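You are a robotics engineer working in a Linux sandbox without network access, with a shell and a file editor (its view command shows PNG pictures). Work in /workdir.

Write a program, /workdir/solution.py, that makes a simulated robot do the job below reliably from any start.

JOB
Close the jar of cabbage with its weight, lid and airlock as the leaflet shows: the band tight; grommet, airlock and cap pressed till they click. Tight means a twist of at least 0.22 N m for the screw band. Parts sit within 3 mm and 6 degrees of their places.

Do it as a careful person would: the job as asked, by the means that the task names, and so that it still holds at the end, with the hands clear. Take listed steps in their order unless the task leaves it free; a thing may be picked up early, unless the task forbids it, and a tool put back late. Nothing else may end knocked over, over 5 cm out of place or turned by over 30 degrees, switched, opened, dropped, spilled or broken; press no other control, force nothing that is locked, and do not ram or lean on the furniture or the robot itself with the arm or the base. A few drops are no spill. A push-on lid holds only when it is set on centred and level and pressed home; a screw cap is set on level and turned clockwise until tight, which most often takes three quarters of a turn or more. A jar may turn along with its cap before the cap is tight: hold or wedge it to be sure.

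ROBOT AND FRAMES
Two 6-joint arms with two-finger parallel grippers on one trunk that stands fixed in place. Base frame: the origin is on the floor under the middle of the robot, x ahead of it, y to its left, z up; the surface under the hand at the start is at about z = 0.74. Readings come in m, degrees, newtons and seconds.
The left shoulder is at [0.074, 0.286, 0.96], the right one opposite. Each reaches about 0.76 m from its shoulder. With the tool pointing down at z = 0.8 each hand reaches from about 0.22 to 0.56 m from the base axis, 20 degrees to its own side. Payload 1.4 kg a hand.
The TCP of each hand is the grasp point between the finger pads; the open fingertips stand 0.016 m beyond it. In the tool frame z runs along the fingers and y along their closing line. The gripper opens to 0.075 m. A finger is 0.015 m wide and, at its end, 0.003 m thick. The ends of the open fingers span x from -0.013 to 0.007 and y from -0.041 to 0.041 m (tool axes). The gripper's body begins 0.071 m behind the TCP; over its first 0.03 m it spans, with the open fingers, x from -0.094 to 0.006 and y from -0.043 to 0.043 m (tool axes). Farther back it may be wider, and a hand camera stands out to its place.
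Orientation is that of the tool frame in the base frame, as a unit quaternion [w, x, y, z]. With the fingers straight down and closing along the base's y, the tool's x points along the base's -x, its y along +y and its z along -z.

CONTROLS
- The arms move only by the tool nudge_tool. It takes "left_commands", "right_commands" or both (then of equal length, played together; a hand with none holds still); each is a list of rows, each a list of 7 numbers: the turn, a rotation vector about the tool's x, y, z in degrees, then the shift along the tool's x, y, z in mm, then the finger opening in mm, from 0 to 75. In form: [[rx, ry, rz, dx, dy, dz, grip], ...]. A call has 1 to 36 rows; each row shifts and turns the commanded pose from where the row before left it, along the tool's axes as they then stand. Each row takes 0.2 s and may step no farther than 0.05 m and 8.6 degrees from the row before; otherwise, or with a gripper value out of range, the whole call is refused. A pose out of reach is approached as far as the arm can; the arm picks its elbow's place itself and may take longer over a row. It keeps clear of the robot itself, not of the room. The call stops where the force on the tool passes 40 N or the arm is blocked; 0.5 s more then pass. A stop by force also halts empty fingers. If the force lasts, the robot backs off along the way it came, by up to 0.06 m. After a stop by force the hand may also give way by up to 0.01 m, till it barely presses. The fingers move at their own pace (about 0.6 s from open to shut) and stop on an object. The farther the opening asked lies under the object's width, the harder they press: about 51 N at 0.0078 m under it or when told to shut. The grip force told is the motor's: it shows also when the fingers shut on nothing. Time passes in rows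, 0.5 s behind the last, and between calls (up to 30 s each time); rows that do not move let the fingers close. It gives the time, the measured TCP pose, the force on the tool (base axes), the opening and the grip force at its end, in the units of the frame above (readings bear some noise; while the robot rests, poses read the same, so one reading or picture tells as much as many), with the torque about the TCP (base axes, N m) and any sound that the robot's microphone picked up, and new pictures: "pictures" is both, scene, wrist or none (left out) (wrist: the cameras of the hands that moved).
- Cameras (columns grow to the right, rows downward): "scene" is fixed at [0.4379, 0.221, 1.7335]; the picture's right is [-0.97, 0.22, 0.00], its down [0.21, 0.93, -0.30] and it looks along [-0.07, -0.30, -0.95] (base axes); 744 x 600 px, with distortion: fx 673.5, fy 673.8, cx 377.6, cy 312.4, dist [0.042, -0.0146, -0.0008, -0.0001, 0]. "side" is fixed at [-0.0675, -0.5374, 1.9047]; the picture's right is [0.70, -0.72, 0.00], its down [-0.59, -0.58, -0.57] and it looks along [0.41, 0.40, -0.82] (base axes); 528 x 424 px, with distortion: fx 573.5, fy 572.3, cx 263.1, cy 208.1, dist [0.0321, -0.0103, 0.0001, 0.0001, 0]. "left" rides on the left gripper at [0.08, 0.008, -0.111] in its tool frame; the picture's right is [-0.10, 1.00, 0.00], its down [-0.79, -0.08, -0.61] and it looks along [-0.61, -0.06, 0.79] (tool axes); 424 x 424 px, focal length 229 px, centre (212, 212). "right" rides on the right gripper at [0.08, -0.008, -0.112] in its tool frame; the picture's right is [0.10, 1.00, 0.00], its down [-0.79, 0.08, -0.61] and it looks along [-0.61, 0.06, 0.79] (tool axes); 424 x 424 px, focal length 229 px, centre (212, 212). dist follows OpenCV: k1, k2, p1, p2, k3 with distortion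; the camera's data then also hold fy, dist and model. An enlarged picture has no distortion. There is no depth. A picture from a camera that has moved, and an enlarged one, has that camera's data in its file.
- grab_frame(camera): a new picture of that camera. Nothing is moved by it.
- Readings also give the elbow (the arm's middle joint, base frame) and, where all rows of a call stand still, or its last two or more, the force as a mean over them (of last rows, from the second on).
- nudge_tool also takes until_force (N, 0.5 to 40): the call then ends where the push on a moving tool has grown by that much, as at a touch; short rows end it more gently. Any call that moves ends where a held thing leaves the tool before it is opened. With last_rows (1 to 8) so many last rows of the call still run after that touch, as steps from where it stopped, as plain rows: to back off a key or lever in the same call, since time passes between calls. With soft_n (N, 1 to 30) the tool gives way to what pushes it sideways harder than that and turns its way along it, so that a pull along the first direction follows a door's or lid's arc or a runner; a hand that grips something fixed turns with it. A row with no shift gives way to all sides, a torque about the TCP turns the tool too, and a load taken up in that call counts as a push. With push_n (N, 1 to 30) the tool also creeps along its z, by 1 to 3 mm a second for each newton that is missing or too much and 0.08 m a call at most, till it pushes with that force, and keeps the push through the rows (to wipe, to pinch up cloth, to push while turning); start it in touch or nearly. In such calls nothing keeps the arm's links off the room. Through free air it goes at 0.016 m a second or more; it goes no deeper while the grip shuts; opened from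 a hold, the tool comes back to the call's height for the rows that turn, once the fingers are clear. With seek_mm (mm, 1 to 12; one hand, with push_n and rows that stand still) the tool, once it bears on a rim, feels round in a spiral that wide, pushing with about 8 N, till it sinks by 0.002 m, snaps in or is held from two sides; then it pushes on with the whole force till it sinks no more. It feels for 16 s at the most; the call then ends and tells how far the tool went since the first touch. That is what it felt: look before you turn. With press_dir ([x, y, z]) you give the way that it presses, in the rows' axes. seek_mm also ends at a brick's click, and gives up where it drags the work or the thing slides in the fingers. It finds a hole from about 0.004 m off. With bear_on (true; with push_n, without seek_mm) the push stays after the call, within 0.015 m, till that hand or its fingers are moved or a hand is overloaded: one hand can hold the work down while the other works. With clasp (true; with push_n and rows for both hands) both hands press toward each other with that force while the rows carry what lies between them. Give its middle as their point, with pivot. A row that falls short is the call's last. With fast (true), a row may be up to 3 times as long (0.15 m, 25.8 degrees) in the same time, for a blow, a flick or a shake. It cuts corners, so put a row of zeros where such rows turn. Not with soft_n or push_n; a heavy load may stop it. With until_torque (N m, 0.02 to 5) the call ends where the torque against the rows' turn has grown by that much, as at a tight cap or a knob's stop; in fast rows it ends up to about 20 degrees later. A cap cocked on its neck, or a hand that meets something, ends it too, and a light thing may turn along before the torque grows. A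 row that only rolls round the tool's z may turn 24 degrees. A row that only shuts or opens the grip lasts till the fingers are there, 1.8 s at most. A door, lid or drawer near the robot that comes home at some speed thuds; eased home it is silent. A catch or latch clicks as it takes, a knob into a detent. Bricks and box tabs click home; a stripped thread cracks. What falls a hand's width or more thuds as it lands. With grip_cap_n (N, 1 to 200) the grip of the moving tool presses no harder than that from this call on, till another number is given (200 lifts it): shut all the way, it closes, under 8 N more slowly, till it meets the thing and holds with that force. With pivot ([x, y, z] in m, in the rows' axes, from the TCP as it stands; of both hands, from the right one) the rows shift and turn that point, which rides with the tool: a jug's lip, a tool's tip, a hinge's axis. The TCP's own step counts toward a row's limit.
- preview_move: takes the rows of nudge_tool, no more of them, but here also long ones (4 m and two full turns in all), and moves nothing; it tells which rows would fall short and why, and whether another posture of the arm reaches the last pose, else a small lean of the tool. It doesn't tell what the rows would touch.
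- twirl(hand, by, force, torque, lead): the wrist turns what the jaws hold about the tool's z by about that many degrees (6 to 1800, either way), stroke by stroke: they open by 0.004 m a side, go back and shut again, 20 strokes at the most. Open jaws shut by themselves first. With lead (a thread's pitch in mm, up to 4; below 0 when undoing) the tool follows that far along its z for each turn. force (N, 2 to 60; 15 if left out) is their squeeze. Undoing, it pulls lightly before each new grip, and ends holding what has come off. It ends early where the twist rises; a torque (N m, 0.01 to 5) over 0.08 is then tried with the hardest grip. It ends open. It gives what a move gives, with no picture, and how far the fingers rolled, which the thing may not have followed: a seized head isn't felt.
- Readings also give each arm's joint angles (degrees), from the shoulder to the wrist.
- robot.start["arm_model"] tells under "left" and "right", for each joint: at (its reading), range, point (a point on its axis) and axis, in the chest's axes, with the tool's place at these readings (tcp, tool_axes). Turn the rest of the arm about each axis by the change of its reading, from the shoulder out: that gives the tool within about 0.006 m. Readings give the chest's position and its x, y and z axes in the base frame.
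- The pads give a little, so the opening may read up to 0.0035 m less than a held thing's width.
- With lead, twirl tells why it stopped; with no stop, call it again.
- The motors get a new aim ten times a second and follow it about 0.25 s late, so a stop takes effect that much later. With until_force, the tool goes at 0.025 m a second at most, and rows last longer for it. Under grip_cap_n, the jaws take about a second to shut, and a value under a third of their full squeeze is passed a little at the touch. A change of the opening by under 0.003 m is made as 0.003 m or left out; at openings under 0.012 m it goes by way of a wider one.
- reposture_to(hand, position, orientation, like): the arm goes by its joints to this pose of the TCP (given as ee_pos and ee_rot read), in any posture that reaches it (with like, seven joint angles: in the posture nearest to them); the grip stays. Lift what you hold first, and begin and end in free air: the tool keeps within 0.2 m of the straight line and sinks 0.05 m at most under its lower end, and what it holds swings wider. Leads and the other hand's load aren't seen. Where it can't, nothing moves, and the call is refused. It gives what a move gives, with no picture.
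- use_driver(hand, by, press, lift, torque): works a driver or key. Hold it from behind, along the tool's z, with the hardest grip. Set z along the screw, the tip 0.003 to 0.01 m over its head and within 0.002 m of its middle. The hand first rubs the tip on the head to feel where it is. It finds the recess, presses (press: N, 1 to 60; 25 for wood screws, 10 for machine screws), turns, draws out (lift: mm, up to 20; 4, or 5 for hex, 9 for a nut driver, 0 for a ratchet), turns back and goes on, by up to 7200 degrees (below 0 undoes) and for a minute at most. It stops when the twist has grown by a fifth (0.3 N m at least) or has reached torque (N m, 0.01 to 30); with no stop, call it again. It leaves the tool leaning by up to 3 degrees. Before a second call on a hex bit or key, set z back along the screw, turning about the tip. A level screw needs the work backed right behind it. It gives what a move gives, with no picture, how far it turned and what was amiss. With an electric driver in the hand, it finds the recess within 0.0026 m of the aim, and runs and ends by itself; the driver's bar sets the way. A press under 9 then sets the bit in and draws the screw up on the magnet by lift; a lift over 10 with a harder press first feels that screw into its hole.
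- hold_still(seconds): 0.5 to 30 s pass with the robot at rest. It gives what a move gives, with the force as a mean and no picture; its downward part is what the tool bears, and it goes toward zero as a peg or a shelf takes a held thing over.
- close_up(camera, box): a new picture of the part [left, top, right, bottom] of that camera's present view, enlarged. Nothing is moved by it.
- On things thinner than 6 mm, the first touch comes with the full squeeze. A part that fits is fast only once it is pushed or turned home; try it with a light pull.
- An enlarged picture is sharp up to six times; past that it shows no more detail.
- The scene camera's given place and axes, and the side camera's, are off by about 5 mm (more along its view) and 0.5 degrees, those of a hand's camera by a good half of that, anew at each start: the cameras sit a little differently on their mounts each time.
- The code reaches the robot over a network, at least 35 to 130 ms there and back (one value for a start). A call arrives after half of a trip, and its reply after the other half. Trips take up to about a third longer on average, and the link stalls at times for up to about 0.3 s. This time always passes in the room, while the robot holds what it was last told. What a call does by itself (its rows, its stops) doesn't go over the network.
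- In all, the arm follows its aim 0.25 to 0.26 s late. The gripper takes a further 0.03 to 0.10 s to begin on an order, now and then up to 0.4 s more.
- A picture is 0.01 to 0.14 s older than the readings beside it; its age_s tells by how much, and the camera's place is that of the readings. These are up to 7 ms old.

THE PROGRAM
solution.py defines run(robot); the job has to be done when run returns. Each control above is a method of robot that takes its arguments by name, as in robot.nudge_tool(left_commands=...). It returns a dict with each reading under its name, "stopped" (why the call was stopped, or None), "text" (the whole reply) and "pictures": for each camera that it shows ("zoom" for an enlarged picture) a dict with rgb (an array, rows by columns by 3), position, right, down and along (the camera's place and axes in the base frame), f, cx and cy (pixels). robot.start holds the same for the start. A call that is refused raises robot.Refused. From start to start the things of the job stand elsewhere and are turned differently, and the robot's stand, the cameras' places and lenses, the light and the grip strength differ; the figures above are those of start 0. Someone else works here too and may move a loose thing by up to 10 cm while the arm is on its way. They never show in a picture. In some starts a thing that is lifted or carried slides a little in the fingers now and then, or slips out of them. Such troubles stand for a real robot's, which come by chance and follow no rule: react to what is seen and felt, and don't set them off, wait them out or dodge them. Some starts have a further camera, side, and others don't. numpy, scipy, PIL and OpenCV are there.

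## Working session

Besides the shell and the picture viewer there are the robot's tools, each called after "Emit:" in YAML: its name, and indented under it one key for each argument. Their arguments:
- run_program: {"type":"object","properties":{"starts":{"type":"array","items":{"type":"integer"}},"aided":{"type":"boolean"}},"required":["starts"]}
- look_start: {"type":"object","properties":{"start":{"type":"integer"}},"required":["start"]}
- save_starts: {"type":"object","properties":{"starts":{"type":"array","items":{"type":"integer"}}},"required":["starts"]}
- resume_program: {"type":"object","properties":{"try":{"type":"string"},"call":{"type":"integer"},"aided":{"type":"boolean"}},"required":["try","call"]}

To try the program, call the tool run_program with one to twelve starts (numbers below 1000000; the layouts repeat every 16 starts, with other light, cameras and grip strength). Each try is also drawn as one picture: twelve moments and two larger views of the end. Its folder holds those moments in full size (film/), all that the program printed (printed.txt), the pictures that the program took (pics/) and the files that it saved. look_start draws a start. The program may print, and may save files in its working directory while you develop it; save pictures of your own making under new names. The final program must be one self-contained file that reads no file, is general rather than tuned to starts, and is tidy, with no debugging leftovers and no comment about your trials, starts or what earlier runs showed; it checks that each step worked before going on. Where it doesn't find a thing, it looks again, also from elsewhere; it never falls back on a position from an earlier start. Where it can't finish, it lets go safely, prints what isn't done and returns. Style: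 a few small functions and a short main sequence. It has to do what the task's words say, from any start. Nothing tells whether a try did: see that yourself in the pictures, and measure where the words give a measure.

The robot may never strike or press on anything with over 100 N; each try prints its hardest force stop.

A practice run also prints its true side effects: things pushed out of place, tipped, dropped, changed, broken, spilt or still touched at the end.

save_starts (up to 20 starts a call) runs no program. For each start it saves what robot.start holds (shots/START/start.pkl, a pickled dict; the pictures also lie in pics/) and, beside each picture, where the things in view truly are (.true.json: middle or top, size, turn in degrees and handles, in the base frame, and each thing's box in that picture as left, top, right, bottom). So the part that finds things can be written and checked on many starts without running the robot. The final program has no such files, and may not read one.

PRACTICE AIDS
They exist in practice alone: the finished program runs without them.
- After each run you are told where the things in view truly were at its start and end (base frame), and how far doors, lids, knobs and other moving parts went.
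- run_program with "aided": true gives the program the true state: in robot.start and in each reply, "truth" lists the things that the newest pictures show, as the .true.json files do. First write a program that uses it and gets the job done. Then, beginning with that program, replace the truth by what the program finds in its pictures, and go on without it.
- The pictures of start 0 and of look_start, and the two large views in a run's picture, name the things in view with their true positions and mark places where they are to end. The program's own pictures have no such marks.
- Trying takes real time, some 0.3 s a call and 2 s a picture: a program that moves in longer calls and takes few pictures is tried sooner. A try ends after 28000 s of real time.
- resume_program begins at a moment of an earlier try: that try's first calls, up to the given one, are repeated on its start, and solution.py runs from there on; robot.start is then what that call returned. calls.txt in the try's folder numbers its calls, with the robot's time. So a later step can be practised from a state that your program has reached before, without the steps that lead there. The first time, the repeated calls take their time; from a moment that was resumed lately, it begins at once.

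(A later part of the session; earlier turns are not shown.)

```bash
cd /workdir && cat src/i_handle.py src/j_fasten.py
```

```text
# ---------------------------------------------------------------- looking at the jar's top

def with_load(room, arm):
    return Room(room, **{arm.load.name: arm.pose() @ arm.load.pose}) if arm.load else room


def watch(arm, room, point):
    """Puts an arm's camera where it sees a point from the side of the other one's."""
    theirs = unit((point - arm.other.place()[:3, 3]) * [1, 1, 0])
    arm.grip = 0.075
    postures, sights = arm.vantages(room, point, [10, 20, 30], [0.24, 0.28, 0.33, 0.38])
    if not len(postures):
        raise Failed(f'the {arm.side} arm finds no place to watch from')
    distances = norm((arm.pose(postures) @ arm.mount)[:, :3, 3] - point)
    cost = (sights @ theirs) ** 2 + 2 * distances + 0.2 * postures[:, 4] ** 2 + np.abs(sights[:, 2] + 0.34)
    arm.travel(room, postures[cost.argmin()])


def register(arm, room, reach, top):
    """A picture of the jar from its neck up to the height top, by which the arm's position is corrected."""
    (stack, T), low = room.stack(), TABLE + 0.125
    view = arm.look(np.r_[T[:2, 3], (low + top) / 2], max(0.055, (top - low) / 2 + 0.008) + 0.5 * reach)
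    view.screens += [(SHAPES[a.load.name], a.pose() @ a.load.pose) for a in (arm, arm.other) if a.load]
    tried = sweep(view, stack, [shifted(T, unit(T[:3, 3] - view.eye) * d * reach) for d in (-0.6, -0.3, 0, 0.3, 0.6)], reach, 0.3)
    match = fit([view], stack, tried[0], belief(0.005, 0.01))
    if match.share < 0.42:
        raise Failed('the jar is not seen where it was')
    arm.shift = arm.shift + (T - match.pose)[:3, 3]
    view.camera = arm.place()
    return view


def measure(views, room, name, reach, turns=(np.zeros(3),)):
    """The pose of a part on or over the jar that lies within reach of where it is thought to be."""
    shape, T = SHAPES[name], room[name]
    for view in views:
        view.screens = [s for s in view.screens if isinstance(s[0], Fingers)]
        view.screens += [(SHAPES[other], room[other]) for other in room.stacked() if other != name]
    if reach < 2 * MM:
        return fit(views, shape, T, belief([reach, reach, 0.3 * reach], 0.01, axis=T[:3, 2]), slack=MM)
    for view in views * 2:
        T = sweep(view, shape, [turned(T, turn, T[:3, 3]) for turn in turns], reach, 0.25)[0]
    T = fit(views, shape, T, belief(reach, 0.1, axis=T[:3, 2]), slack=2 * MM).pose
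    return fit(views, shape, T, belief(reach, 0.1, axis=T[:3, 2]), slack=0.7 * MM)


def off_seat(room, name):
    """How far a part is beside its seat (mm), how high its foot is (mm), and its tilt (degrees)."""
    offset = (room[name] - seat_pose(room, name, 0))[:3, 3] / MM
    return norm(offset[:2]), offset[2], angle(room[name][:3, 2], UP) / RAD


def seated(room, name):
    """Whether a part is in its seat, though perhaps not yet pressed or screwed home."""
    if name not in room.stacked():
        return False
    (aside, height, tilt), seat = off_seat(room, name), SEATS[name]
    return aside < 3 and tilt < 6 and seat.home - 3 < height < min(seat.entered, seat.home + 9)


def inspect(cell, name, height, reach):
    """Measures how a part sits on the jar, both hands' cameras being in place; forgets it if it isn't there."""
    room = cell.room
    room[name] = seat_pose(room, name, height)
    views = [register(arm, room, reach, room.stack()[1][2, 3] + 0.03) for arm in cell.arms]
    turns = np.r_[[[0, 0, 0]], 0.2 * heading(np.arange(6) * np.pi / 3)]
    match = max((measure(views, room, name, r, t) for r, t in ((2 * MM, turns[:1]), (10 * MM, turns))), key=lambda m: m.evidence)
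    room[name] = match.pose
    if match.share < 0.4:
        del room[name]
        raise Failed(f'the {name} is not seen on the jar')


def gather(cell):
    """Brings both hands' cameras to the jar's top."""
    for arm in cell.arms:
        watch(arm, cell.room, cell.room.stack()[1][:3, 3])


# ---------------------------------------------------------------- taking a part and putting it down

def nearest_spin(T, G, tool):
    """The tool pose with the grasp G on a part at T, spun about the part's axis so as to be nearest to a given one."""
    M = G[:3, :3] @ tool[:3, :3].T @ T[:3, :3]
    return T @ frame(rot(UP * np.arctan2(M[0, 1] - M[1, 0], M[0, 0] + M[1, 1]))) @ G


def aim_at(arm, room, name):
    """Corrects the arm's pose and the part's by pictures from the hand."""
    if name in room.stacked():
        return register(arm, room, 0.018, mouth(room, name)[2] + 0.01)
    arm.find_itself(room)
    view, shape = arm.look_at(room, name, 0.02), SHAPES[name]
    T = room.rested(name, sweep(view, shape, [room[name]], 0.015, 0.3)[0], view.eye)
    match = fit([view], shape, T, belief([0.005, 0.005, 0.002], 0.02, axis=T[:3, 2]))
    if match.share < 0.45:
        raise Failed(f'the {name} is not where it was')
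    room[name] = match.pose


def reach_for(room, name, move):
    """Puts the open fingers around a part; gives the tool's pose."""
    arm, tool = move.arm, room[name] @ move.pick
    arm.other.park(room)
    arm.grip = move.opening
    arm.travel(room, arm.solve(backed(tool, 0.06)))
    aim_at(arm, room, name)
    tool = nearest_spin(room[name], move.pick, tool)
    arm.settle(backed(tool, 0.025), 1.5 * MM)
    arm.settle(backed(tool, 0.003), 1.5 * MM)
    arm.settle(tool, tries=4)
    return tool


def take(room, name, move):
    arm, tool = move.arm, reach_for(room, name, move)
    arm.set_grip(max(move.width - 0.005, 0), SQUEEZE[name])
    arm.move([arm.aim] * 2)
    if not arm.gripping or arm.width > move.width + 0.003:
        arm.set_grip(move.opening)
        raise Failed(f'the fingers did not get the {name}')
    arm.load = Load(name, np.linalg.inv(move.pick), move.width, move.opening)
    del room[name]
    arm.glide(shifted(tool, 0.04 * UP))


def held_way(arm):
    return Grasps(spun(np.linalg.inv(arm.load.pose))[None], np.array([arm.load.width]), np.array([arm.load.opening]), None)


def lower(arm, T, guided=0.0):
    """Lowers the tool to T, or till a light push moves it no farther; the last stretch may be guided. Gives what is left."""
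    force, left = 0, (arm.pose() - T)[2, 3]
    while left > 0.5 * MM and force < 6:
        if not arm.bear([T], force, (arm.pose() @ arm.load.pose)[:3, 3], min(left, 3 * MM)):
            raise Failed(f'the {arm.load.name} could not be lowered')
        before, left = left, (arm.pose() - T)[2, 3]
        arm.keep_over(T, 0.5 if left > guided else 0.15)
        force += before - left < MM
    arm.relax()
    return left


def let_go(arm, room):
    load, arm.load = arm.load, None
    room[load.name] = arm.pose() @ load.pose
    arm.set_grip(load.opening)
    arm.glide(backed(arm.goal, 0.04))


def set_down(arm, room, places):
    """Sets the held part down in the handiest of some poses."""
    way = held_way(arm)
    values = np.array([rate([arm], room, way, T)[0, 0] for T in places])
    if not np.isfinite(values).any():
        raise Failed(f'there is no place to set the {arm.load.name} down')
    place, spin = np.unravel_index(values.argmax(), values.shape)
    tool = places[place] @ way.poses[0, spin]
    arm.travel(room, arm.solve(shifted(tool, 0.04 * UP)))
    arm.find_itself(room)
    arm.settle(shifted(tool, 0.008 * UP), 1.5 * MM)
    lower(arm, shifted(tool, -0.002 * UP), 0.005)
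    let_go(arm, room)


# ---------------------------------------------------------------- bringing a part to its seat

def sight(arm, room, reach):
    """Measures where the held part is with respect to its seat."""
    name, base = arm.load.name, SEATS[arm.load.name].base
    views = [register(a, room, reach, mouth(with_load(room, arm), name)[2]) for a in (arm, arm.other)]
    if base != 'jar':
        room[base] = measure(views, with_load(room, arm), base, MM).pose
    match = measure(views, with_load(room, arm), name, reach, np.outer([0, -0.12, 0.12, -0.25, 0.25], arm.pose()[:3, 1]))
    if match.share < 0.45:
        raise Failed(f'the {name} is not seen in the fingers')
    arm.load = arm.load._replace(pose=np.linalg.inv(arm.pose()) @ match.pose)


def over(arm, room, height):
    """The tool pose at which the held part is upright over its seat, its foot at this height."""
    return nearest_spin(seat_pose(room, arm.load.name, height), np.linalg.inv(arm.load.pose), arm.goal)


def line_up(arm, room):
    """Brings the held part over its seat, and the other hand's camera beside it."""
    name, way = arm.load.name, held_way(arm)
    tool = seat_pose(room, name, SEATS[name].touch + 15) @ way.poses[0, rate_seat([arm], room, way, name).argmax()]
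    arm.travel(room, arm.solve(tool))
    register(arm, room, 0.018, mouth(with_load(room, arm), name)[2])
    watch(arm.other, with_load(room, arm), mouth(room, SEATS[name].base))
    sight(arm, room, 0.018)
    arm.settle(over(arm, room, SEATS[name].touch + 10), 1.5 * MM)


def centre(arm, room):
    for _ in range(6):
        arm.settle(over(arm, room, SEATS[arm.load.name].touch + 5), 0.7 * MM)
        sight(arm, room, 0.005)
        error = difference(over(arm, room, 0), arm.pose())
        if norm(error[:2]) < 0.7 * MM and norm(error[3:5]) < 1.5 * RAD:
            return


def insert(arm, room):
    """Lowers the held part into its seat and lets it go there."""
    name, seat = arm.load.name, SEATS[arm.load.name]
    for _ in range(3):
        centre(arm, room)
        left = lower(arm, over(arm, room, seat.release), (seat.touch - seat.release) * MM)
        if seat.release + left / MM < seat.entered:
            return let_go(arm, room)
        arm.glide(over(arm, room, seat.touch + 10))
    raise Failed(f'the {name} does not go in')


# ---------------------------------------------------------------- pressing and screwing home

FINGERTIPS = np.array([0.006, 0, 0.016])  # between the fingers' foremost corners
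PRESS_OPENING = {'grommet': 0.013, 'body': 0.0285, 'cap': 0.02}


def pressing_pose(arms, top):
    """The arm and the tool pose that can press hardest on a point with the fingertips, and that force."""
    az, lean = (v.ravel() for v in np.meshgrid(np.arange(-180, 180, 10) * RAD, np.arange(7.5, 51, 2.5) * RAD))
    poses, options = frame(leaning(az, lean), top - leaning(az, lean) @ FINGERTIPS), []
    for arm in arms:
        q = arm.solve(poses)
        force = strength(arm.side, q + arm.offsets, top - arm.shift)
        usable = np.minimum(leeway(q), leeway(arm.solve(shifted(poses, 0.02 * UP)))) > 3 * RAD
        options += [(min(force[i], 36) - 12 * lean[i], arm, poses[i], min(force[i], 38)) for i in np.flatnonzero(usable)]
    return max(options, key=lambda option: option[0])[1:]


def press_home(cell, name):
    """Presses a part down with two fingertips, harder and harder, till it clicks."""
    room, top = cell.room, mouth(cell.room, name)
    arm, tool, most = pressing_pose(cell.arms, top)
    arm.other.park(room)
    arm.grip, clicks = PRESS_OPENING[name], arm.clicks
    arm.travel(room, arm.solve(shifted(tool, 0.02 * UP)))
    for gap, reach in ((0.02, 0.015), (0.005, 0.005), (0.004, 0.003)):
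        arm.settle(shifted(tool, gap * UP))
        register(arm, room, reach, top[2] + 0.02)
    arm.settle(shifted(tool, 0.004 * UP), 0.6 * MM)
    arm.glide(shifted(tool, -0.004 * UP), 2 * MM)
    for force in np.arange(2, most + 1, 2):
        if arm.clicks > clicks or (arm.pose() - tool)[2, 3] < -0.02 or not arm.bear([tool] * 2, force, top):
            break
        arm.keep_over(tool, 0.3)
    arm.relax()
    arm.glide(shifted(tool, 0.02 * UP))
    if arm.clicks == clicks:
        raise Failed(f'the {name} did not click')
    room[name] = frame(p=np.r_[room[name][:2, 3], seat_pose(room, name, SEATS[name].home)[2, 3]])


def longest_stroke(arms, room):
    """The grasp with which the band can be turned farthest while pressed down, and by how many radians."""
    ways, T, options = grasps('band'), seat_pose(room, 'band', SEATS['band'].home + 2), []
    wanted = (ways.merit > -0.6) & (ways.poses[:, 0, 2, 2] < -0.6)
    for arm, values in zip(arms, rate(arms, room.without('band'), ways, T, wanted)):
        q = arm.solve(T @ ways.poses)
        good = (values > -np.inf) & (leeway(q) > 5 * RAD) & (strength(arm.side, q + arm.offsets, T[:3, 3] - arm.shift) > 22)
        good &= np.abs(q - np.roll(q, 1, 1)).max(2) < 1
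        runs = np.cumprod([np.roll(good, k, 1) for k in range(18)], 0).sum(0)
        value = np.minimum(runs, 13) + 5 * ways.merit[:, None]
        w, spin = np.unravel_index(value.argmax(), value.shape)
        options.append((Move(value[w, spin], arm, ways.width[w], ways.opening[w], ways.poses[w, spin], None), runs[w, spin] - 1))
    move, steps = max(options, key=lambda option: option[0].value)
    if steps < 2:
        raise Failed('no hand can turn the band')
    return move, steps * 12 * RAD


def turn_stroke(arm, start, axis, stroke):
    """Turns the gripped band clockwise, pressing down so that the jar stays. Gives the angle turned and whether it is tight."""
    force, firm = 16, 0
    for angle_ in np.arange(0, stroke + 1e-6, 6 * RAD)[1:]:
        tool = turned(start, -angle_ * UP, axis)
        if not arm.bear([tool], force, axis) or (arm.pose() - start)[2, 3] < -0.015:
            break
        arm.keep_over(tool, 0.2)
        firm = firm + 1 if arm.reply[arm.side + '_ft_torque'][2] > 0.33 else 0
        if firm == 3:
            break
    return angle_, firm == 3


def screw_band(cell):
    room = cell.room
    move, stroke = longest_stroke(cell.arms, room)
    arm, axis, total = move.arm, room['band'][:3, 3], 0
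    room['band'] = frame(p=axis)
    start = reach_for(room, 'band', move)
    while total < 5 * np.pi:
        arm.set_grip(0, 200)
        if abs(arm.width - move.width) > 0.005:
            break
        turn, tight = turn_stroke(arm, start, axis, stroke)
        arm.relax()
        arm.set_grip(move.opening)
        if tight:
            return arm.glide(backed(arm.goal, 0.04))
        total += turn
        start = shifted(start, -UP * turn / (2 * np.pi) * 4 * MM)
        arm.move(arm.solve(np.array([turned(start, -a * UP, axis) for a in np.linspace(turn, 0, 12)])) + arm.lead)
        arm.settle(start, 1.2 * MM, 4)
    arm.set_grip(move.opening)
    raise Failed('the band does not get tight')


# ---------------------------------------------------------------- the job

def work_on(cell, name):
    """Takes a part as far toward its place as one go allows; tells whether it is home."""
    room, seat = cell.room, SEATS[name]
    take_stock(cell)
    if name in room.stacked():
        gather(cell)
        inspect(cell, name, seat.home, 0.018)
    else:
        locate(cell, name)
    if not seated(room, name):
        move = plan(cell.arms, room, name)
        take(room, name, move)
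        if move.place is not None:
            set_down(move.arm, room, [move.place])
            return False
        line_up(move.arm, room)
        insert(move.arm, room)
        inspect(cell, name, min(seat.release, seat.home + 5) if name in ('band', *PRESS_OPENING) else seat.home, 0.006)
    if not seated(room, name):
        raise Failed(f'the {name} sits askew')
    if name == 'band':
        screw_band(cell)
        room[name] = seat_pose(room, name, seat.home)
    elif name in PRESS_OPENING:
        press_home(cell, name)
    return True


def recover(cell):
    """After a mishap: notes a part that has slipped out, and sets down one that is still held."""
    room = cell.room
    for arm in cell.arms:
        arm.relax()
        if arm.load and not arm.gripping:
            room[arm.load.name], arm.load = arm.pose() @ arm.load.pose, None
    for arm in cell.arms:
        if arm.load:
            take_stock(cell)
            set_down(arm, room, rests(room, arm.load.name))


def install(cell, name):
    """Works on a part till it is home, starting afresh after each mishap."""
    for _ in range(8):
        try:
            recover(cell)
            if work_on(cell, name):
                return
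        except Failed as mishap:
            print(f'{name}: {mishap}')
    raise Failed(f'the {name} could not be put in place')


def run(robot):
    cell, done = Cell(robot), []
    try:
        survey(cell)
        for arm in cell.arms:
            warm_up(arm, cell.room)
        for name in PARTS:
            install(cell, name)
            done.append(name)
        cell.park()
        print('the jar is closed')
    except Failed as reason:
        print(f'{reason}; not done: {", ".join(PARTS[len(done):])}')
```

```bash
cd /workdir && cat src/c_view.py src/d_parts.py src/e_room.py
```

```text
# ---------------------------------------------------------------- fitting shapes to pictures

def likeness(rgb, colours, tolerance):
    """How near each pixel is to a range of colours, 0 to 1."""
    def features(c):
        return np.log(np.float32(c) + 8) @ np.float32([[1, 0, 0], [-1, -1, 0.15], [0, 1, 0]])
    pixels, ends, least = features(rgb), features(colours), np.inf
    for a, b in zip(ends[:-1], ends[1:]):
        nearest = a + np.clip((pixels - a) @ (b - a) / np.sum((b - a) ** 2), 0, 1)[..., None] * (b - a)
        least = np.minimum(least, norm(pixels - nearest) / (tolerance * (1 + 2.5 * norm(nearest[..., :2]))))
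    return np.exp(-0.5 * least ** 2)


class View:
    """A picture without distortion, the camera's place, and the things that may hide others in it."""

    def __init__(self, picture, gains=1.0):
        self.R = rot(rotvec(np.c_[picture['right'], picture['down'], picture['along']]))
        self.eye, self.screens = np.array(picture['position']), []
        self.f, self.centre = picture['f'], np.array([picture['cx'], picture['cy']]) - 0.5
        self.rgb = cv2.GaussianBlur(picture['rgb'].astype(np.float32), (0, 0), 1.0) * np.float32(gains)
        self.extent, self.tint, self.maps = np.array(self.rgb.shape[1::-1]), np.ones_like(self.rgb[..., 0]), {}

    @property
    def camera(self):
        return frame(self.R, self.eye)

    @camera.setter
    def camera(self, T):
        self.R, self.eye = T[:3, :3], T[:3, 3]

    def favour(self, colours):
        """From now on edges count less where none of these colours is near."""
        self.maps, self.tint = {}, 0.4 + 0.6 * cv2.dilate(np.float32(likeness(self.rgb, colours, 0.07)), np.ones((9, 9)))
        return self

    def showing(self, seen, T):
        """A copy whose camera is moved so that what it shows at the pose seen lies at T."""
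        view = copy(self)
        view.eye = self.eye + (T - seen)[:3, 3]
        view.screens = [(screen, shifted(S, (T - seen)[:3, 3])) for screen, S in self.screens]
        return view

    def pixel(self, X):
        d = (X - self.eye) @ self.R
        return self.centre + self.f * d[..., :2] / np.maximum(d[..., 2:], 1e-3)

    def scale(self, X):
        return self.f / np.maximum((X - self.eye) @ self.R[:, 2], 1e-3)

    def ray(self, u):
        u = (u - self.centre) / self.f
        return np.concatenate([u, np.ones_like(u[..., :1])], -1) @ self.R.T

    def at_height(self, u, z):
        ray = self.ray(u)
        return self.eye + ray * (z - self.eye[2]) / np.minimum(ray[..., 2:], -1e-3)

    def box(self, centre, radius):
        """The part of the picture that shows a ball, or None."""
        u, r = self.pixel(centre), radius * self.scale(centre) / (unit(centre - self.eye) @ self.R[:, 2])
        low, high = np.maximum(u - r, 0), np.minimum(u + r, self.extent)
        return [int(v) for v in (*low, *high)] if (high - low).min() > max(0.7 * r, 8) else None

    def outline(self, shape, T, screened=True):
        """A shape's edge points, their pixels, normals and weights, and the share that is in sight."""
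        X, tangents, weights = shape.edges(carry(np.linalg.inv(T), self.eye))
        X, tangents = carry(T, X), tangents @ T[:3, :3].T
        u = self.pixel(X)
        normals = unit(self.pixel(X + 1e-4 * tangents) - u)[:, ::-1] * [-1, 1]
        seen = (np.abs(u - self.extent / 2) < self.extent / 2 - 4).all(1) | (not screened)
        seen &= ~hidden(X, self.eye, self.screens if screened else ())
        return X[seen], u[seen], normals[seen], weights[seen], weights[seen].sum() / weights.sum()

    def crossings(self, u, normals, reach):
        """The four clearest edges along each normal: their offsets and strengths."""
        steps = np.arange(-reach, reach + 1)
        line = np.float32(u[:, None] + np.arange(-reach - 5, reach + 6)[:, None] * normals[:, None])
        across = np.float32(normals[:, None, ::-1] * [-2.5, 2.5])
        profile = sum(cv2.remap(self.rgb, line + k * across, None, cv2.INTER_LINEAR, borderMode=cv2.BORDER_REPLICATE)
                      for k in (-1, 0, 1)) / 3
        slope = norm(profile[:, 2:] - profile[:, :-2]) / 2
        before, here, after = slope[:, 3:-5], slope[:, 4:-4], slope[:, 5:-3]
        offsets = steps + np.clip(0.5 * (before - after) / np.minimum(before - 2 * here + after, -1e-9), -0.5, 0.5)
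        relief = np.maximum(here - np.minimum(slope[:, :-8], slope[:, 8:]), 0) / (profile[:, 5:-5].mean(2) + 40)
        strengths = (here >= before) * (here > after) * relief ** 2 / (relief ** 2 + 0.014 ** 2)
        best = np.argsort(-strengths, 1)[:, :4]
        return np.take_along_axis(offsets, best, 1), np.take_along_axis(strengths, best, 1)

    def directions(self, shrink):
        """Maps of how clearly an edge runs through each pixel, for twelve directions of its normal."""
        small = cv2.resize(np.log(self.rgb + 20), None, fx=shrink, fy=shrink, interpolation=cv2.INTER_AREA)
        gx, gy = cv2.Sobel(small, -1, 1, 0) / 8, cv2.Sobel(small, -1, 0, 1) / 8
        xx, yy, xy = (gx * gx).sum(2), (gy * gy).sum(2), (gx * gy).sum(2)
        maps = [((xx - yy) * np.cos(t) + 2 * xy * np.sin(t)) / (xx + yy + 0.035 ** 2) for t in np.arange(12) * np.pi / 6]
        return np.maximum(np.float32(maps), 0) ** 2 * cv2.resize(self.tint, xx.shape[::-1], interpolation=cv2.INTER_AREA)


def belief(shift, tilt, spin=1e-4, axis=UP):
    """The information matrix of a pose known to within these spreads (m, rad)."""
    H = np.diag(np.r_[np.ones(3) / np.square(shift), np.ones(3) / tilt ** 2])
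    H[3:, 3:] += np.outer(axis, axis) * (1 / spin ** 2 - 1 / tilt ** 2)
    return H


def difference(A, B):
    return np.r_[(A - B)[:3, 3], rotvec(A[:3, :3] @ B[:3, :3].T)]


Match = namedtuple('Match', 'pose share evidence')


def fit(views, shape, T, prior, slack=1.5 * MM):
    """Moves a shape on to the edges in the views, held toward T by the prior."""
    home = T
    for stage in (1, 0.55, 0.3, 0.15):
        terms, step = [], np.zeros(6)
        for view in views:
            X, u, normals, weights, _ = view.outline(shape, T)
            if len(X) >= 12:
                spread, d = max(stage * slack * view.scale(T[:3, 3]), 1.0), (X - view.eye) @ view.R
                offsets, strengths = view.crossings(u, normals, int(2.5 * spread) + 2)
                J = np.c_[normals, -np.sum(normals * d[:, :2], 1) / d[:, 2]] * view.f / d[:, 2:] @ view.R.T
                terms.append((np.c_[J, np.cross(X - T[:3, 3], J)] / spread, offsets / spread, strengths, weights))
        if not terms:
            break
        J, offsets, strengths, weights = map(np.concatenate, zip(*terms))
        for s in (1, 1, 0.85, 0.7, 0.7):
            match = strengths * np.exp(-0.5 * ((offsets - (J @ step)[:, None]) / s) ** 2)
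            total = match.sum(1) + 1e-9
            weighted = J.T * weights * total / (total + 0.25) * np.minimum(1, 1.5 * strengths.max(1)) / (9 * s * s)
            step = np.linalg.solve(weighted @ J + prior, weighted @ ((match * offsets).sum(1) / total) + prior @ difference(home, T))
        T = shifted(turned(T, step[3:], T[:3, 3]), step[:3])
    verdicts = np.array([judge(view, shape, T) for view in views])
    return Match(T, verdicts[:, 0].mean(), verdicts[:, 1].sum())


def judge(view, shape, T):
    """What share of a shape's edges the view shows, and by how much those outweigh the missing ones."""
    X, u, normals, weights, in_sight = view.outline(shape, T)
    if len(X) < 12:
        return 0.0, -1.0
    pitch = shape.step * view.scale(T[:3, 3])
    spread = max(0.13 * pitch, 1.0)
    offsets, strengths = view.crossings(u, normals, int(2.5 * spread) + 2)
    match = (strengths * np.exp(-0.5 * (offsets / spread) ** 2)).max(1)
    apart = u[:, None] - u
    crowd = np.exp(-0.5 * (np.sum(apart * normals, 2) / (1.5 * spread)) ** 2 - 0.5 * (norm(apart) / pitch) ** 2)
    weights = weights / crowd.sum(1)
    return match @ weights / weights.sum() * min(1, in_sight / 0.3), (match - 0.3) @ weights * shape.step / shape.size


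def slide(view, shape, poses, reach, grain=0.45):
    """Slides each pose across the picture to where its edges match best; gives the scores and the poses there."""
    scale = view.scale(poses[0][:3, 3])
    shrink = round(min(1, 1 / (grain * shape.step * scale)), 2)
    maps = view.maps[shrink] = view.maps[shrink] if shrink in view.maps else view.directions(shrink)
    r = int(reach * scale * shrink) + 1
    limit, maps = np.array(maps.shape[:0:-1]) + r, np.pad(maps, ((0, 0), (2 * r + 1,) * 2, (2 * r + 1,) * 2))
    scores, found = [], []
    for T in poses:
        _, u, normals, weights, _ = view.outline(shape, T, screened=False)
        way = np.round(np.arctan2(normals[:, 1], normals[:, 0]) * 12 / np.pi).astype(int) % 12
        u = np.clip(np.round((u + 0.5) * shrink - 0.5), -r - 1, limit).astype(int) + r + 1
        score = np.zeros((2 * r + 1, 2 * r + 1), np.float32)
        for (x, y), k, w in zip(u.tolist(), way.tolist(), weights.tolist()):
            score += w * maps[k, y:y + 2 * r + 1, x:x + 2 * r + 1]
        offset = (np.array(np.unravel_index(score.argmax(), score.shape))[::-1] - r) / shrink
        scores.append(score.max() / weights.sum())
        found.append(shifted(T, view.R[:, :2] @ offset / view.scale(T[:3, 3])))
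    return np.array(scores), np.array(found)


def sweep(view, shape, poses, reach, grain=0.45):
    """The poses, slid on to the picture's edges, the best first."""
    scores, found = slide(view, shape, poses, reach, grain)
    return found[np.argsort(-scores)]


# ---------------------------------------------------------------- the things of the job

SHAPES = {
    'jar': Turned([(0, 0, -1), (48, 0, 0), (48, 87, 0), (47, 95, 0), (43.8, 102.7, 0), (38.4, 109, 0), (32.4, 113.5, 0),
                   (26, 117.4, 0.8), (26, 162, 0.25), (22.3, 162, -1), (22.3, 137.7, -1), (21, 137.7, 0.6), (0, 137.7, 0)],
                  [(48, 0, 113), (28, 113, 158, 22.3), (26, 158, 162, 22.3)],
                  [(0, 0), (45, 0), (45, 90), (38, 106), (20.5, 117), (20.5, 137), (0, 137)]),
    'weight': Turned([(0, 0, 0), (18.6, 0, 0), (20.1, 0.6, 0), (21, 2, 0), (21, 9.3, 0), (20.1, 10.7, 0), (18.6, 11.2, 0),
                      (7, 11.2, 0.4), (7, 19.6, 0), (6.4, 20.8, 0), (5, 21.3, 0), (0, 21.3, 0)], [(21, 0, 11), (7, 11, 21)]),
    'ring': Turned([(19, 0, 0.7), (20.1, 0, 0.7), (21.5, 5, 0.3), (26, 5, 0.7), (26, 9, 0.7), (19, 9, 0.7)],
                   [(21.5, 0, 5, 19), (26, 5, 9, 19)]),
    'lid': Turned([(8, 0, 0.7), (17, 0, 0.7), (18, 5, 0.3), (26, 5, 0.7), (26, 6.9, 0.7), (12.5, 6.9, 0.5),
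                   (12.5, 15.9, 0.7), (8, 15.9, 0.7)], [(18, 0, 5), (26, 5, 7), (12.5, 7, 16)]),
    'band': Turned([(27.9, 0, 0.7), (30, 0, 0.7), (30, 17, 0), (29.1, 21, 0.7), (21.1, 21, 0.7), (21.1, 18, 0.7),
                    (27.5, 18, 0.1)], [(30, 0, 21)]),
    'grommet': Turned([(4.7, 0, 0.7), (6.25, 0, 0.7), (7.1, 2.9, 0), (7.1, 8, 0.3), (10.55, 8, 0.7), (10.55, 17, 0.7),
                       (5.85, 17, 0.7)], [(7, 0, 8), (10.5, 8, 17)]),
    'body': Turned([(0, 0, 0), (3.1, 0, 0.3), (4.4, 1.8, 0), (4.4, 14, 0.3), (12, 14, 0.6), (17, 20, 0.7), (17, 74, 0.5),
                    (14.2, 74, 0.5), (14.2, 20, -1), (3.9, 20, 0), (3.9, 53.4, 0), (2.8, 56, 0.8), (0, 56, 0)],
                   [(4.5, 0, 14), (14, 14, 17), (17, 17, 74)],
                   [(0, 0), (3.1, 0), (4.4, 1.8), (4.4, 14), (12, 14), (17, 20), (3.9, 20), (3.9, 53.4), (2.8, 56), (0, 56)]),
    'bell': Turned([(9, 0, 0.7), (11, 0, 0.7), (11, 30, 0), (10.85, 31.7, 0.3), (9.6, 32, 0), (0, 32, 0), (0, 30, 0),
                    (9, 30, 0)], [(11, 0, 32)]),
    'cap': Turned([(18.4, 0, 0.7), (20.5, 0, 0.7), (20.5, 11, 0), (20.3, 12.1, 0.7), (0, 12.1, 0), (0, 9, 0),
                   (17.5, 9, 0.2)], [(20.5, 0, 12)]),
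    'lid board': Board(0.18), 'airlock board': Board(0.14), 'leaflet': Leaflet()}

PARTS = ['weight', 'ring', 'lid', 'band', 'grommet', 'body', 'bell', 'cap']
BOARDS = ['lid board', 'airlock board']
RESTS = {'weight': [0, 143, 180], 'ring': [0, 180], 'lid': [0, 180], 'band': [0, 90, 180], 'grommet': [0, 63, 90, 180],
         'body': [0, 90, 180], 'bell': [0, 90, 180], 'cap': [0, 90, 180]}  # tilts at which they lie on the flat
WOOD = np.array([210, 183, 143])
COLOURS = {  # from shade to glare, in a light in which the boards look like WOOD
    'jar': [(70, 35, 52), (135, 70, 105), (200, 150, 178)],
    'weight': [(150, 135, 105), (205, 190, 155), (223, 207, 176), (232, 224, 208)],
    'ring': [(150, 65, 22), (205, 105, 45), (227, 143, 83), (228, 175, 135)],
    'lid': [(70, 68, 66), (140, 136, 130), (231, 226, 216), (250, 250, 250)],
    'band': [(80, 60, 18), (128, 98, 29), (200, 165, 70), (233, 221, 177)],
    'grommet': [(20, 18, 17), (45, 42, 40), (100, 94, 88)],
    'body': [(120, 128, 128), (166, 176, 173), (235, 235, 232)],
    'bell': [(35, 65, 100), (81, 131, 174), (125, 167, 192), (174, 195, 210)],
    'cap': [(130, 25, 20), (196, 59, 42), (225, 129, 119), (230, 175, 168)],
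    'leaflet': [(150, 148, 142), (235, 231, 222)],
    **dict.fromkeys(BOARDS, [(70, 52, 32), (150, 125, 90), WOOD, (226, 206, 175)])}


# ---------------------------------------------------------------- what stands where

class Room(dict):
    """The known poses of the things, by name."""

    def gap(self, P):
        """How far points are from the table, the things on it and the robot's stand."""
        gap = np.minimum(P[..., 2] - TABLE, box_gap(P - [0, 0, 0.6], np.array([0.14, 0.45, 0.31])))
        for name, T in self.items():
            near = norm(P - T[:3, 3]) < SHAPES[name].size + 0.07
            gap[near] = np.minimum(gap[near], SHAPES[name].gap(carry(np.linalg.inv(T), P[near])))
        return gap

    def without(self, name):
        return Room({other: T for other, T in self.items() if other != name})

    def ground(self):
        return Room({name: self[name] for name in BOARDS if name in self})

    def fixtures(self):
        """The room without the parts that lie about."""
        return Room({name: T for name, T in self.items() if name not in PARTS or name in self.stacked()})

    def level(self, P):
        """The height of the table or board under points; a board's brink counts as table."""
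        level = np.full(P.shape[:-1], TABLE)
        for name, T in self.ground().items():
            level[np.abs(carry(np.linalg.inv(T), P)[..., :2]).max(-1) < SHAPES[name].half[0] - 4 * MM] += Board.height
        return level

    def stacked(self):
        """The names of the jar and of the parts on it."""
        return [name for name, T in self.items() if name == 'jar' or name in PARTS and T[2, 3] > TABLE + 0.12
                and norm((T - self['jar'])[:2, 3]) < 0.03]

    def stack(self):
        """The jar with the parts on it as one shape, and its pose, which is at the top one's middle."""
        names = self.stacked()
        top = frame(p=np.r_[self['jar'][:2, 3], max(TABLE + 0.15, *(self[name][2, 3] for name in names))])
        return Stack([(SHAPES[name], np.linalg.inv(top) @ self[name]) for name in names]), top

    def props(self, name, T):
        """How many other things a part touches, the table counted in."""
        P = carry(T, SHAPES[name].hull)
        gaps = [SHAPES[other].gap(carry(np.linalg.inv(S), P)) for other, S in self.items() if other != name]
        return sum(gap.min() < 4 * MM for gap in gaps + [P[:, 2] - TABLE])

    def rested(self, name, T, eye):
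        """The pose, moved along the line of sight till the thing lies on the table or on a board."""
        shape, down = SHAPES[name], unit(T[:3, 3] - eye)
        if name not in PARTS:
            return shifted(T, down * (TABLE + shape.height / 2 - T[2, 3]) / down[2])
        hull = shape.hull
        if name in ('grommet', 'body') and T[2, 2] > 0.98 and self.level(T[None, :3, 3]) > TABLE:
            hull = hull[norm(hull[:, :2]) > shape.bulk[0, 0] + MM]
        steps = np.arange(-0.04, 0.04, 0.25 * MM)
        P = carry(T, hull) + steps[:, None, None] * down
        free = (P[..., 2] > self.level(P)).all(1)
        landings = steps[:-1][free[:-1] & ~free[1:]]
        return shifted(T, down * min(landings, key=abs, default=0))


def silhouette(view, X):
    mask = np.zeros(view.rgb.shape[:2], np.uint8)
    return cv2.fillConvexPoly(mask, cv2.convexHull(np.clip(view.pixel(X), -9999, 9999).astype(np.int32)), 1) > 0


def balance(view, room):
    """The gains that make the boards in view look like WOOD."""
    tops = [silhouette(view, carry(room[b], SHAPES[b].hull)) for b in BOARDS if b in room]
    pixels = view.rgb[np.any(tops, 0) & (likeness(view.rgb, COLOURS[BOARDS[0]], 0.08) > 0.3)] if tops else []
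    return WOOD / np.median(pixels, 0) if len(pixels) > 300 else np.ones(3)


def plain(view, region, tolerance):
    """How near each pixel is to the commonest colour of a region, in light or shade."""
    return likeness(view.rgb, np.median(view.rgb[region], 0) * np.array([[0.3], [1.1]]), tolerance)


def spots(view, room, name):
    """Points on the table where the colour of a thing stands out, the likeliest first."""
    shape, far = SHAPES[name], 0.9 if name == 'leaflet' else 0.78
    area = silhouette(view, np.array([[x, y, TABLE] for x in (0.15, far) for y in (-0.6, 0.6)]))
    if not area.any():
        return
    background = plain(view, area, 0.04)
    _, labels, sizes, _ = cv2.connectedComponentsWithStats(cv2.erode(np.uint8(background > 0.4), np.ones((3, 3))))
    large = np.isin(labels, 1 + np.flatnonzero(sizes[1:, 4] > 0.2 * sizes[1:, 4].max(initial=0)))
    if large.any():
        area &= cv2.fillConvexPoly(np.zeros(area.shape, np.uint8), cv2.convexHull(cv2.findNonZero(np.uint8(large))), 1) > 0
    for other, T in room.items():
        covered = silhouette(view, carry(T, SHAPES[other].hull * 1.08))
        if other in BOARDS and name not in BOARDS and covered.any():
            background = np.maximum(background, plain(view, covered, 0.025) * cv2.dilate(np.uint8(covered), np.ones((7, 7))))
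        elif other != name:
            area &= ~covered
    width = (0.04 if name == 'jar' else shape.size) * view.scale(np.array([0.45, 0, TABLE]))
    score = area * likeness(view.rgb, COLOURS[name], 0.045 if name in PARTS else 0.07) * (1 - background)
    score = cv2.GaussianBlur(np.float32(score), (0, 0), 0.45 * width)
    while score.max() > 0.06:
        u = np.unravel_index(score.argmax(), score.shape)[::-1]
        yield view.at_height(np.array(u, float), TABLE + (0.018 if name in PARTS else shape.height / 2))
        cv2.circle(score, tuple(map(int, u)), int(1.5 * width), 0, -1)


def attitudes(name):
    """The orientations in which a thing may be found."""
    if name not in PARTS:
        return rot(np.outer({'jar': [0], 'leaflet': np.arange(-60, 61, 2)}.get(name, np.arange(0, 90, 2)), UP) * RAD)
    tilts = np.linspace(0, np.pi, 2 * int(np.clip(SHAPES[name].size / 0.0035, 5, 10)) + 1)
    axes = [np.sin(t) * heading(az) + np.cos(t) * UP for t in tilts
            for az in np.linspace(0, 2 * np.pi, 1 + int(2 * len(tilts) * np.sin(t)), endpoint=False)]
    return posed(np.zeros(3), np.array(axes))[:, :3, :3]


def end_evidence(view, T):
    """How well the end of the bell that a view shows suits a pose, -1 to 1: only the closed end is evenly shaded."""
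    facing = unit(view.eye - T[:3, 3]) @ T[:3, 2]
    X = carry(T, np.concatenate([r * MM * heading(np.arange(16) * np.pi / 8) for r in (2, 4.5, 7)]))
    X += np.sign(facing) * T[:3, 2] * SHAPES['bell'].height / 2
    if abs(facing) < 0.35 or hidden(X, view.eye, view.screens).mean() > 0.1:
        return 0.0
    low, high = np.percentile(cv2.remap(view.rgb, np.float32(view.pixel(X))[None], None, cv2.INTER_LINEAR).mean(2) + 5, [10, 90])
    return np.sign(facing) * np.clip((0.45 - np.log(high / low)) / 0.2, -1, 1)


def polish(views, room, name, poses):
    """Fits a resting part to views that show it at these poses, and marks down poses in which it would hardly stay.

    The share is that of the last view."""
    shape, T = SHAPES[name], poses[0]
    poses = [room.rested(name, S, view.eye) for view, S in zip(views, poses)]
    views, T = [view.showing(S, poses[0]) for view, S in zip(views, poses)], poses[0]
    if abs(T[2, 2]) < 0.999:
        T = fit(views, shape, T, belief(0.006, 0.2, axis=T[:3, 2]), slack=2 * MM).pose
    axis, sway, tilt = T[:3, 2], 0.1, angle(T[:3, 2], UP) / RAD
    rest = min(RESTS[name], key=lambda r: abs(r - tilt))
    if abs(rest - tilt) < 13:
        axis, sway = unit(axis * [1, 1, 0]) * np.sin(rest * RAD) + UP * np.cos(rest * RAD), 0.02 if rest % 180 else 0.005
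    T = room.rested(name, posed(T[:3, 3], axis), views[0].eye)
    prior = belief([0.01, 0.01, 0.001], sway, axis=axis)
    matches = [fit([view], shape, sweep(view, shape, [T], 2.5 * MM, 0.2)[0], prior, slack=0.8 * MM) for view in views]
    match = matches[0]
    if len(views) > 1:
        match = fit([view.showing(m.pose, match.pose) for view, m in zip(views, matches)], shape, match.pose, prior, slack=0.8 * MM)
    if sway < 0.1:
        odds = 0.9 if rest > 90 else 1.0
    else:
        odds = 0.8 if room.props(name, match.pose) > 1 else 0.4
    ends = sum(end_evidence(view, m.pose) * m.share for view, m in zip(views, matches) if name == 'bell')
    return Match(match.pose, matches[-1].share, match.evidence - (1 - odds) * abs(match.evidence) + 1.2 * ends)


def recognise(views, room, name, spot):
    """The poses of a thing near a spot that suit the views, the best first."""
    shape = SHAPES[name]
    for view in views:
        if name == 'leaflet':
            view.rgb = cv2.morphologyEx(view.rgb, cv2.MORPH_CLOSE, np.ones((9, 9)))
        if name not in ('body', 'jar'):
            view.favour(COLOURS[name])
    scores, found = zip(*[slide(view, shape, frame(attitudes(name), spot), min(0.9 * shape.size, 0.15)) for view in views])
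    options = np.swapaxes(found, 0, 1)[np.argsort(-np.sum(scores, 0))]
    tried = [poses for poses in options if abs(poses[0, 2, 2]) > 0.999 and name in PARTS]
    for poses in options[:80]:
        if len(tried) < (14 if name in PARTS else 4) and all(norm(difference(poses[0], S[0]) * np.repeat([250, 3], 3)) > 1 for S in tried):
            tried.append(poses)
    if name in PARTS:
        matches = [polish(views, room, name, poses) for poses in tried]
    else:
        prior = belief([0.02, 0.02, 0.015 if name in BOARDS else 1e-3], 1e-4, 1e-4 if name == 'jar' else 0.1)
        matches = [fit(views, shape, room.rested(name, poses[0], views[0].eye), prior, slack=shape.step) for poses in tried]
    return sorted(matches, key=lambda match: -match.evidence)


class Camera:
    """A fixed camera, with what is known of the error in its place and of its colour cast."""

    def __init__(self, robot, name):
        self.robot, self.name, self.wide = robot, name, View(robot.start['pictures'][name])
        self.told, self.shift, self.gains = self.wide.camera, np.zeros(3), np.ones(3)

    def place(self, told=None):
        return shifted(self.told, self.shift)

    def screens(self):
        return []

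    def sees(self, point):
        self.wide.camera = self.place()
        return self.wide.box(point, 0.03) is not None

    def look(self, centre=None, radius=None):
        """A picture of a ball of space, or of all that the camera sees."""
        self.wide.camera = self.place()
        box = [0, 0, *self.wide.extent.tolist()] if centre is None else self.wide.box(centre, radius)
        if box is None:
            raise Failed(f'the place is out of the {self.name} camera\'s sight')
        view = View(self.robot.close_up(camera=self.name, box=box)['pictures']['zoom'], self.gains)
        view.camera = self.place(view.camera)
        view.screens = self.screens()
        return view

    def look_at(self, room, name, margin=8 * MM):
        """A picture of one thing (of the jar, its upper end), with the others as screens."""
        centre, radius = room[name][:3, 3], SHAPES[name].size + margin
        if name == 'jar':
            centre, radius = centre + 0.045 * UP, 0.055 + margin
        view = self.look(centre, radius)
        view.screens += [(SHAPES[other], T) for other, T in room.items() if other not in (name, 'leaflet')
                         and norm(np.cross(T[:3, 3] - centre, unit(view.eye - centre))) < radius + SHAPES[other].size]
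        return view
```

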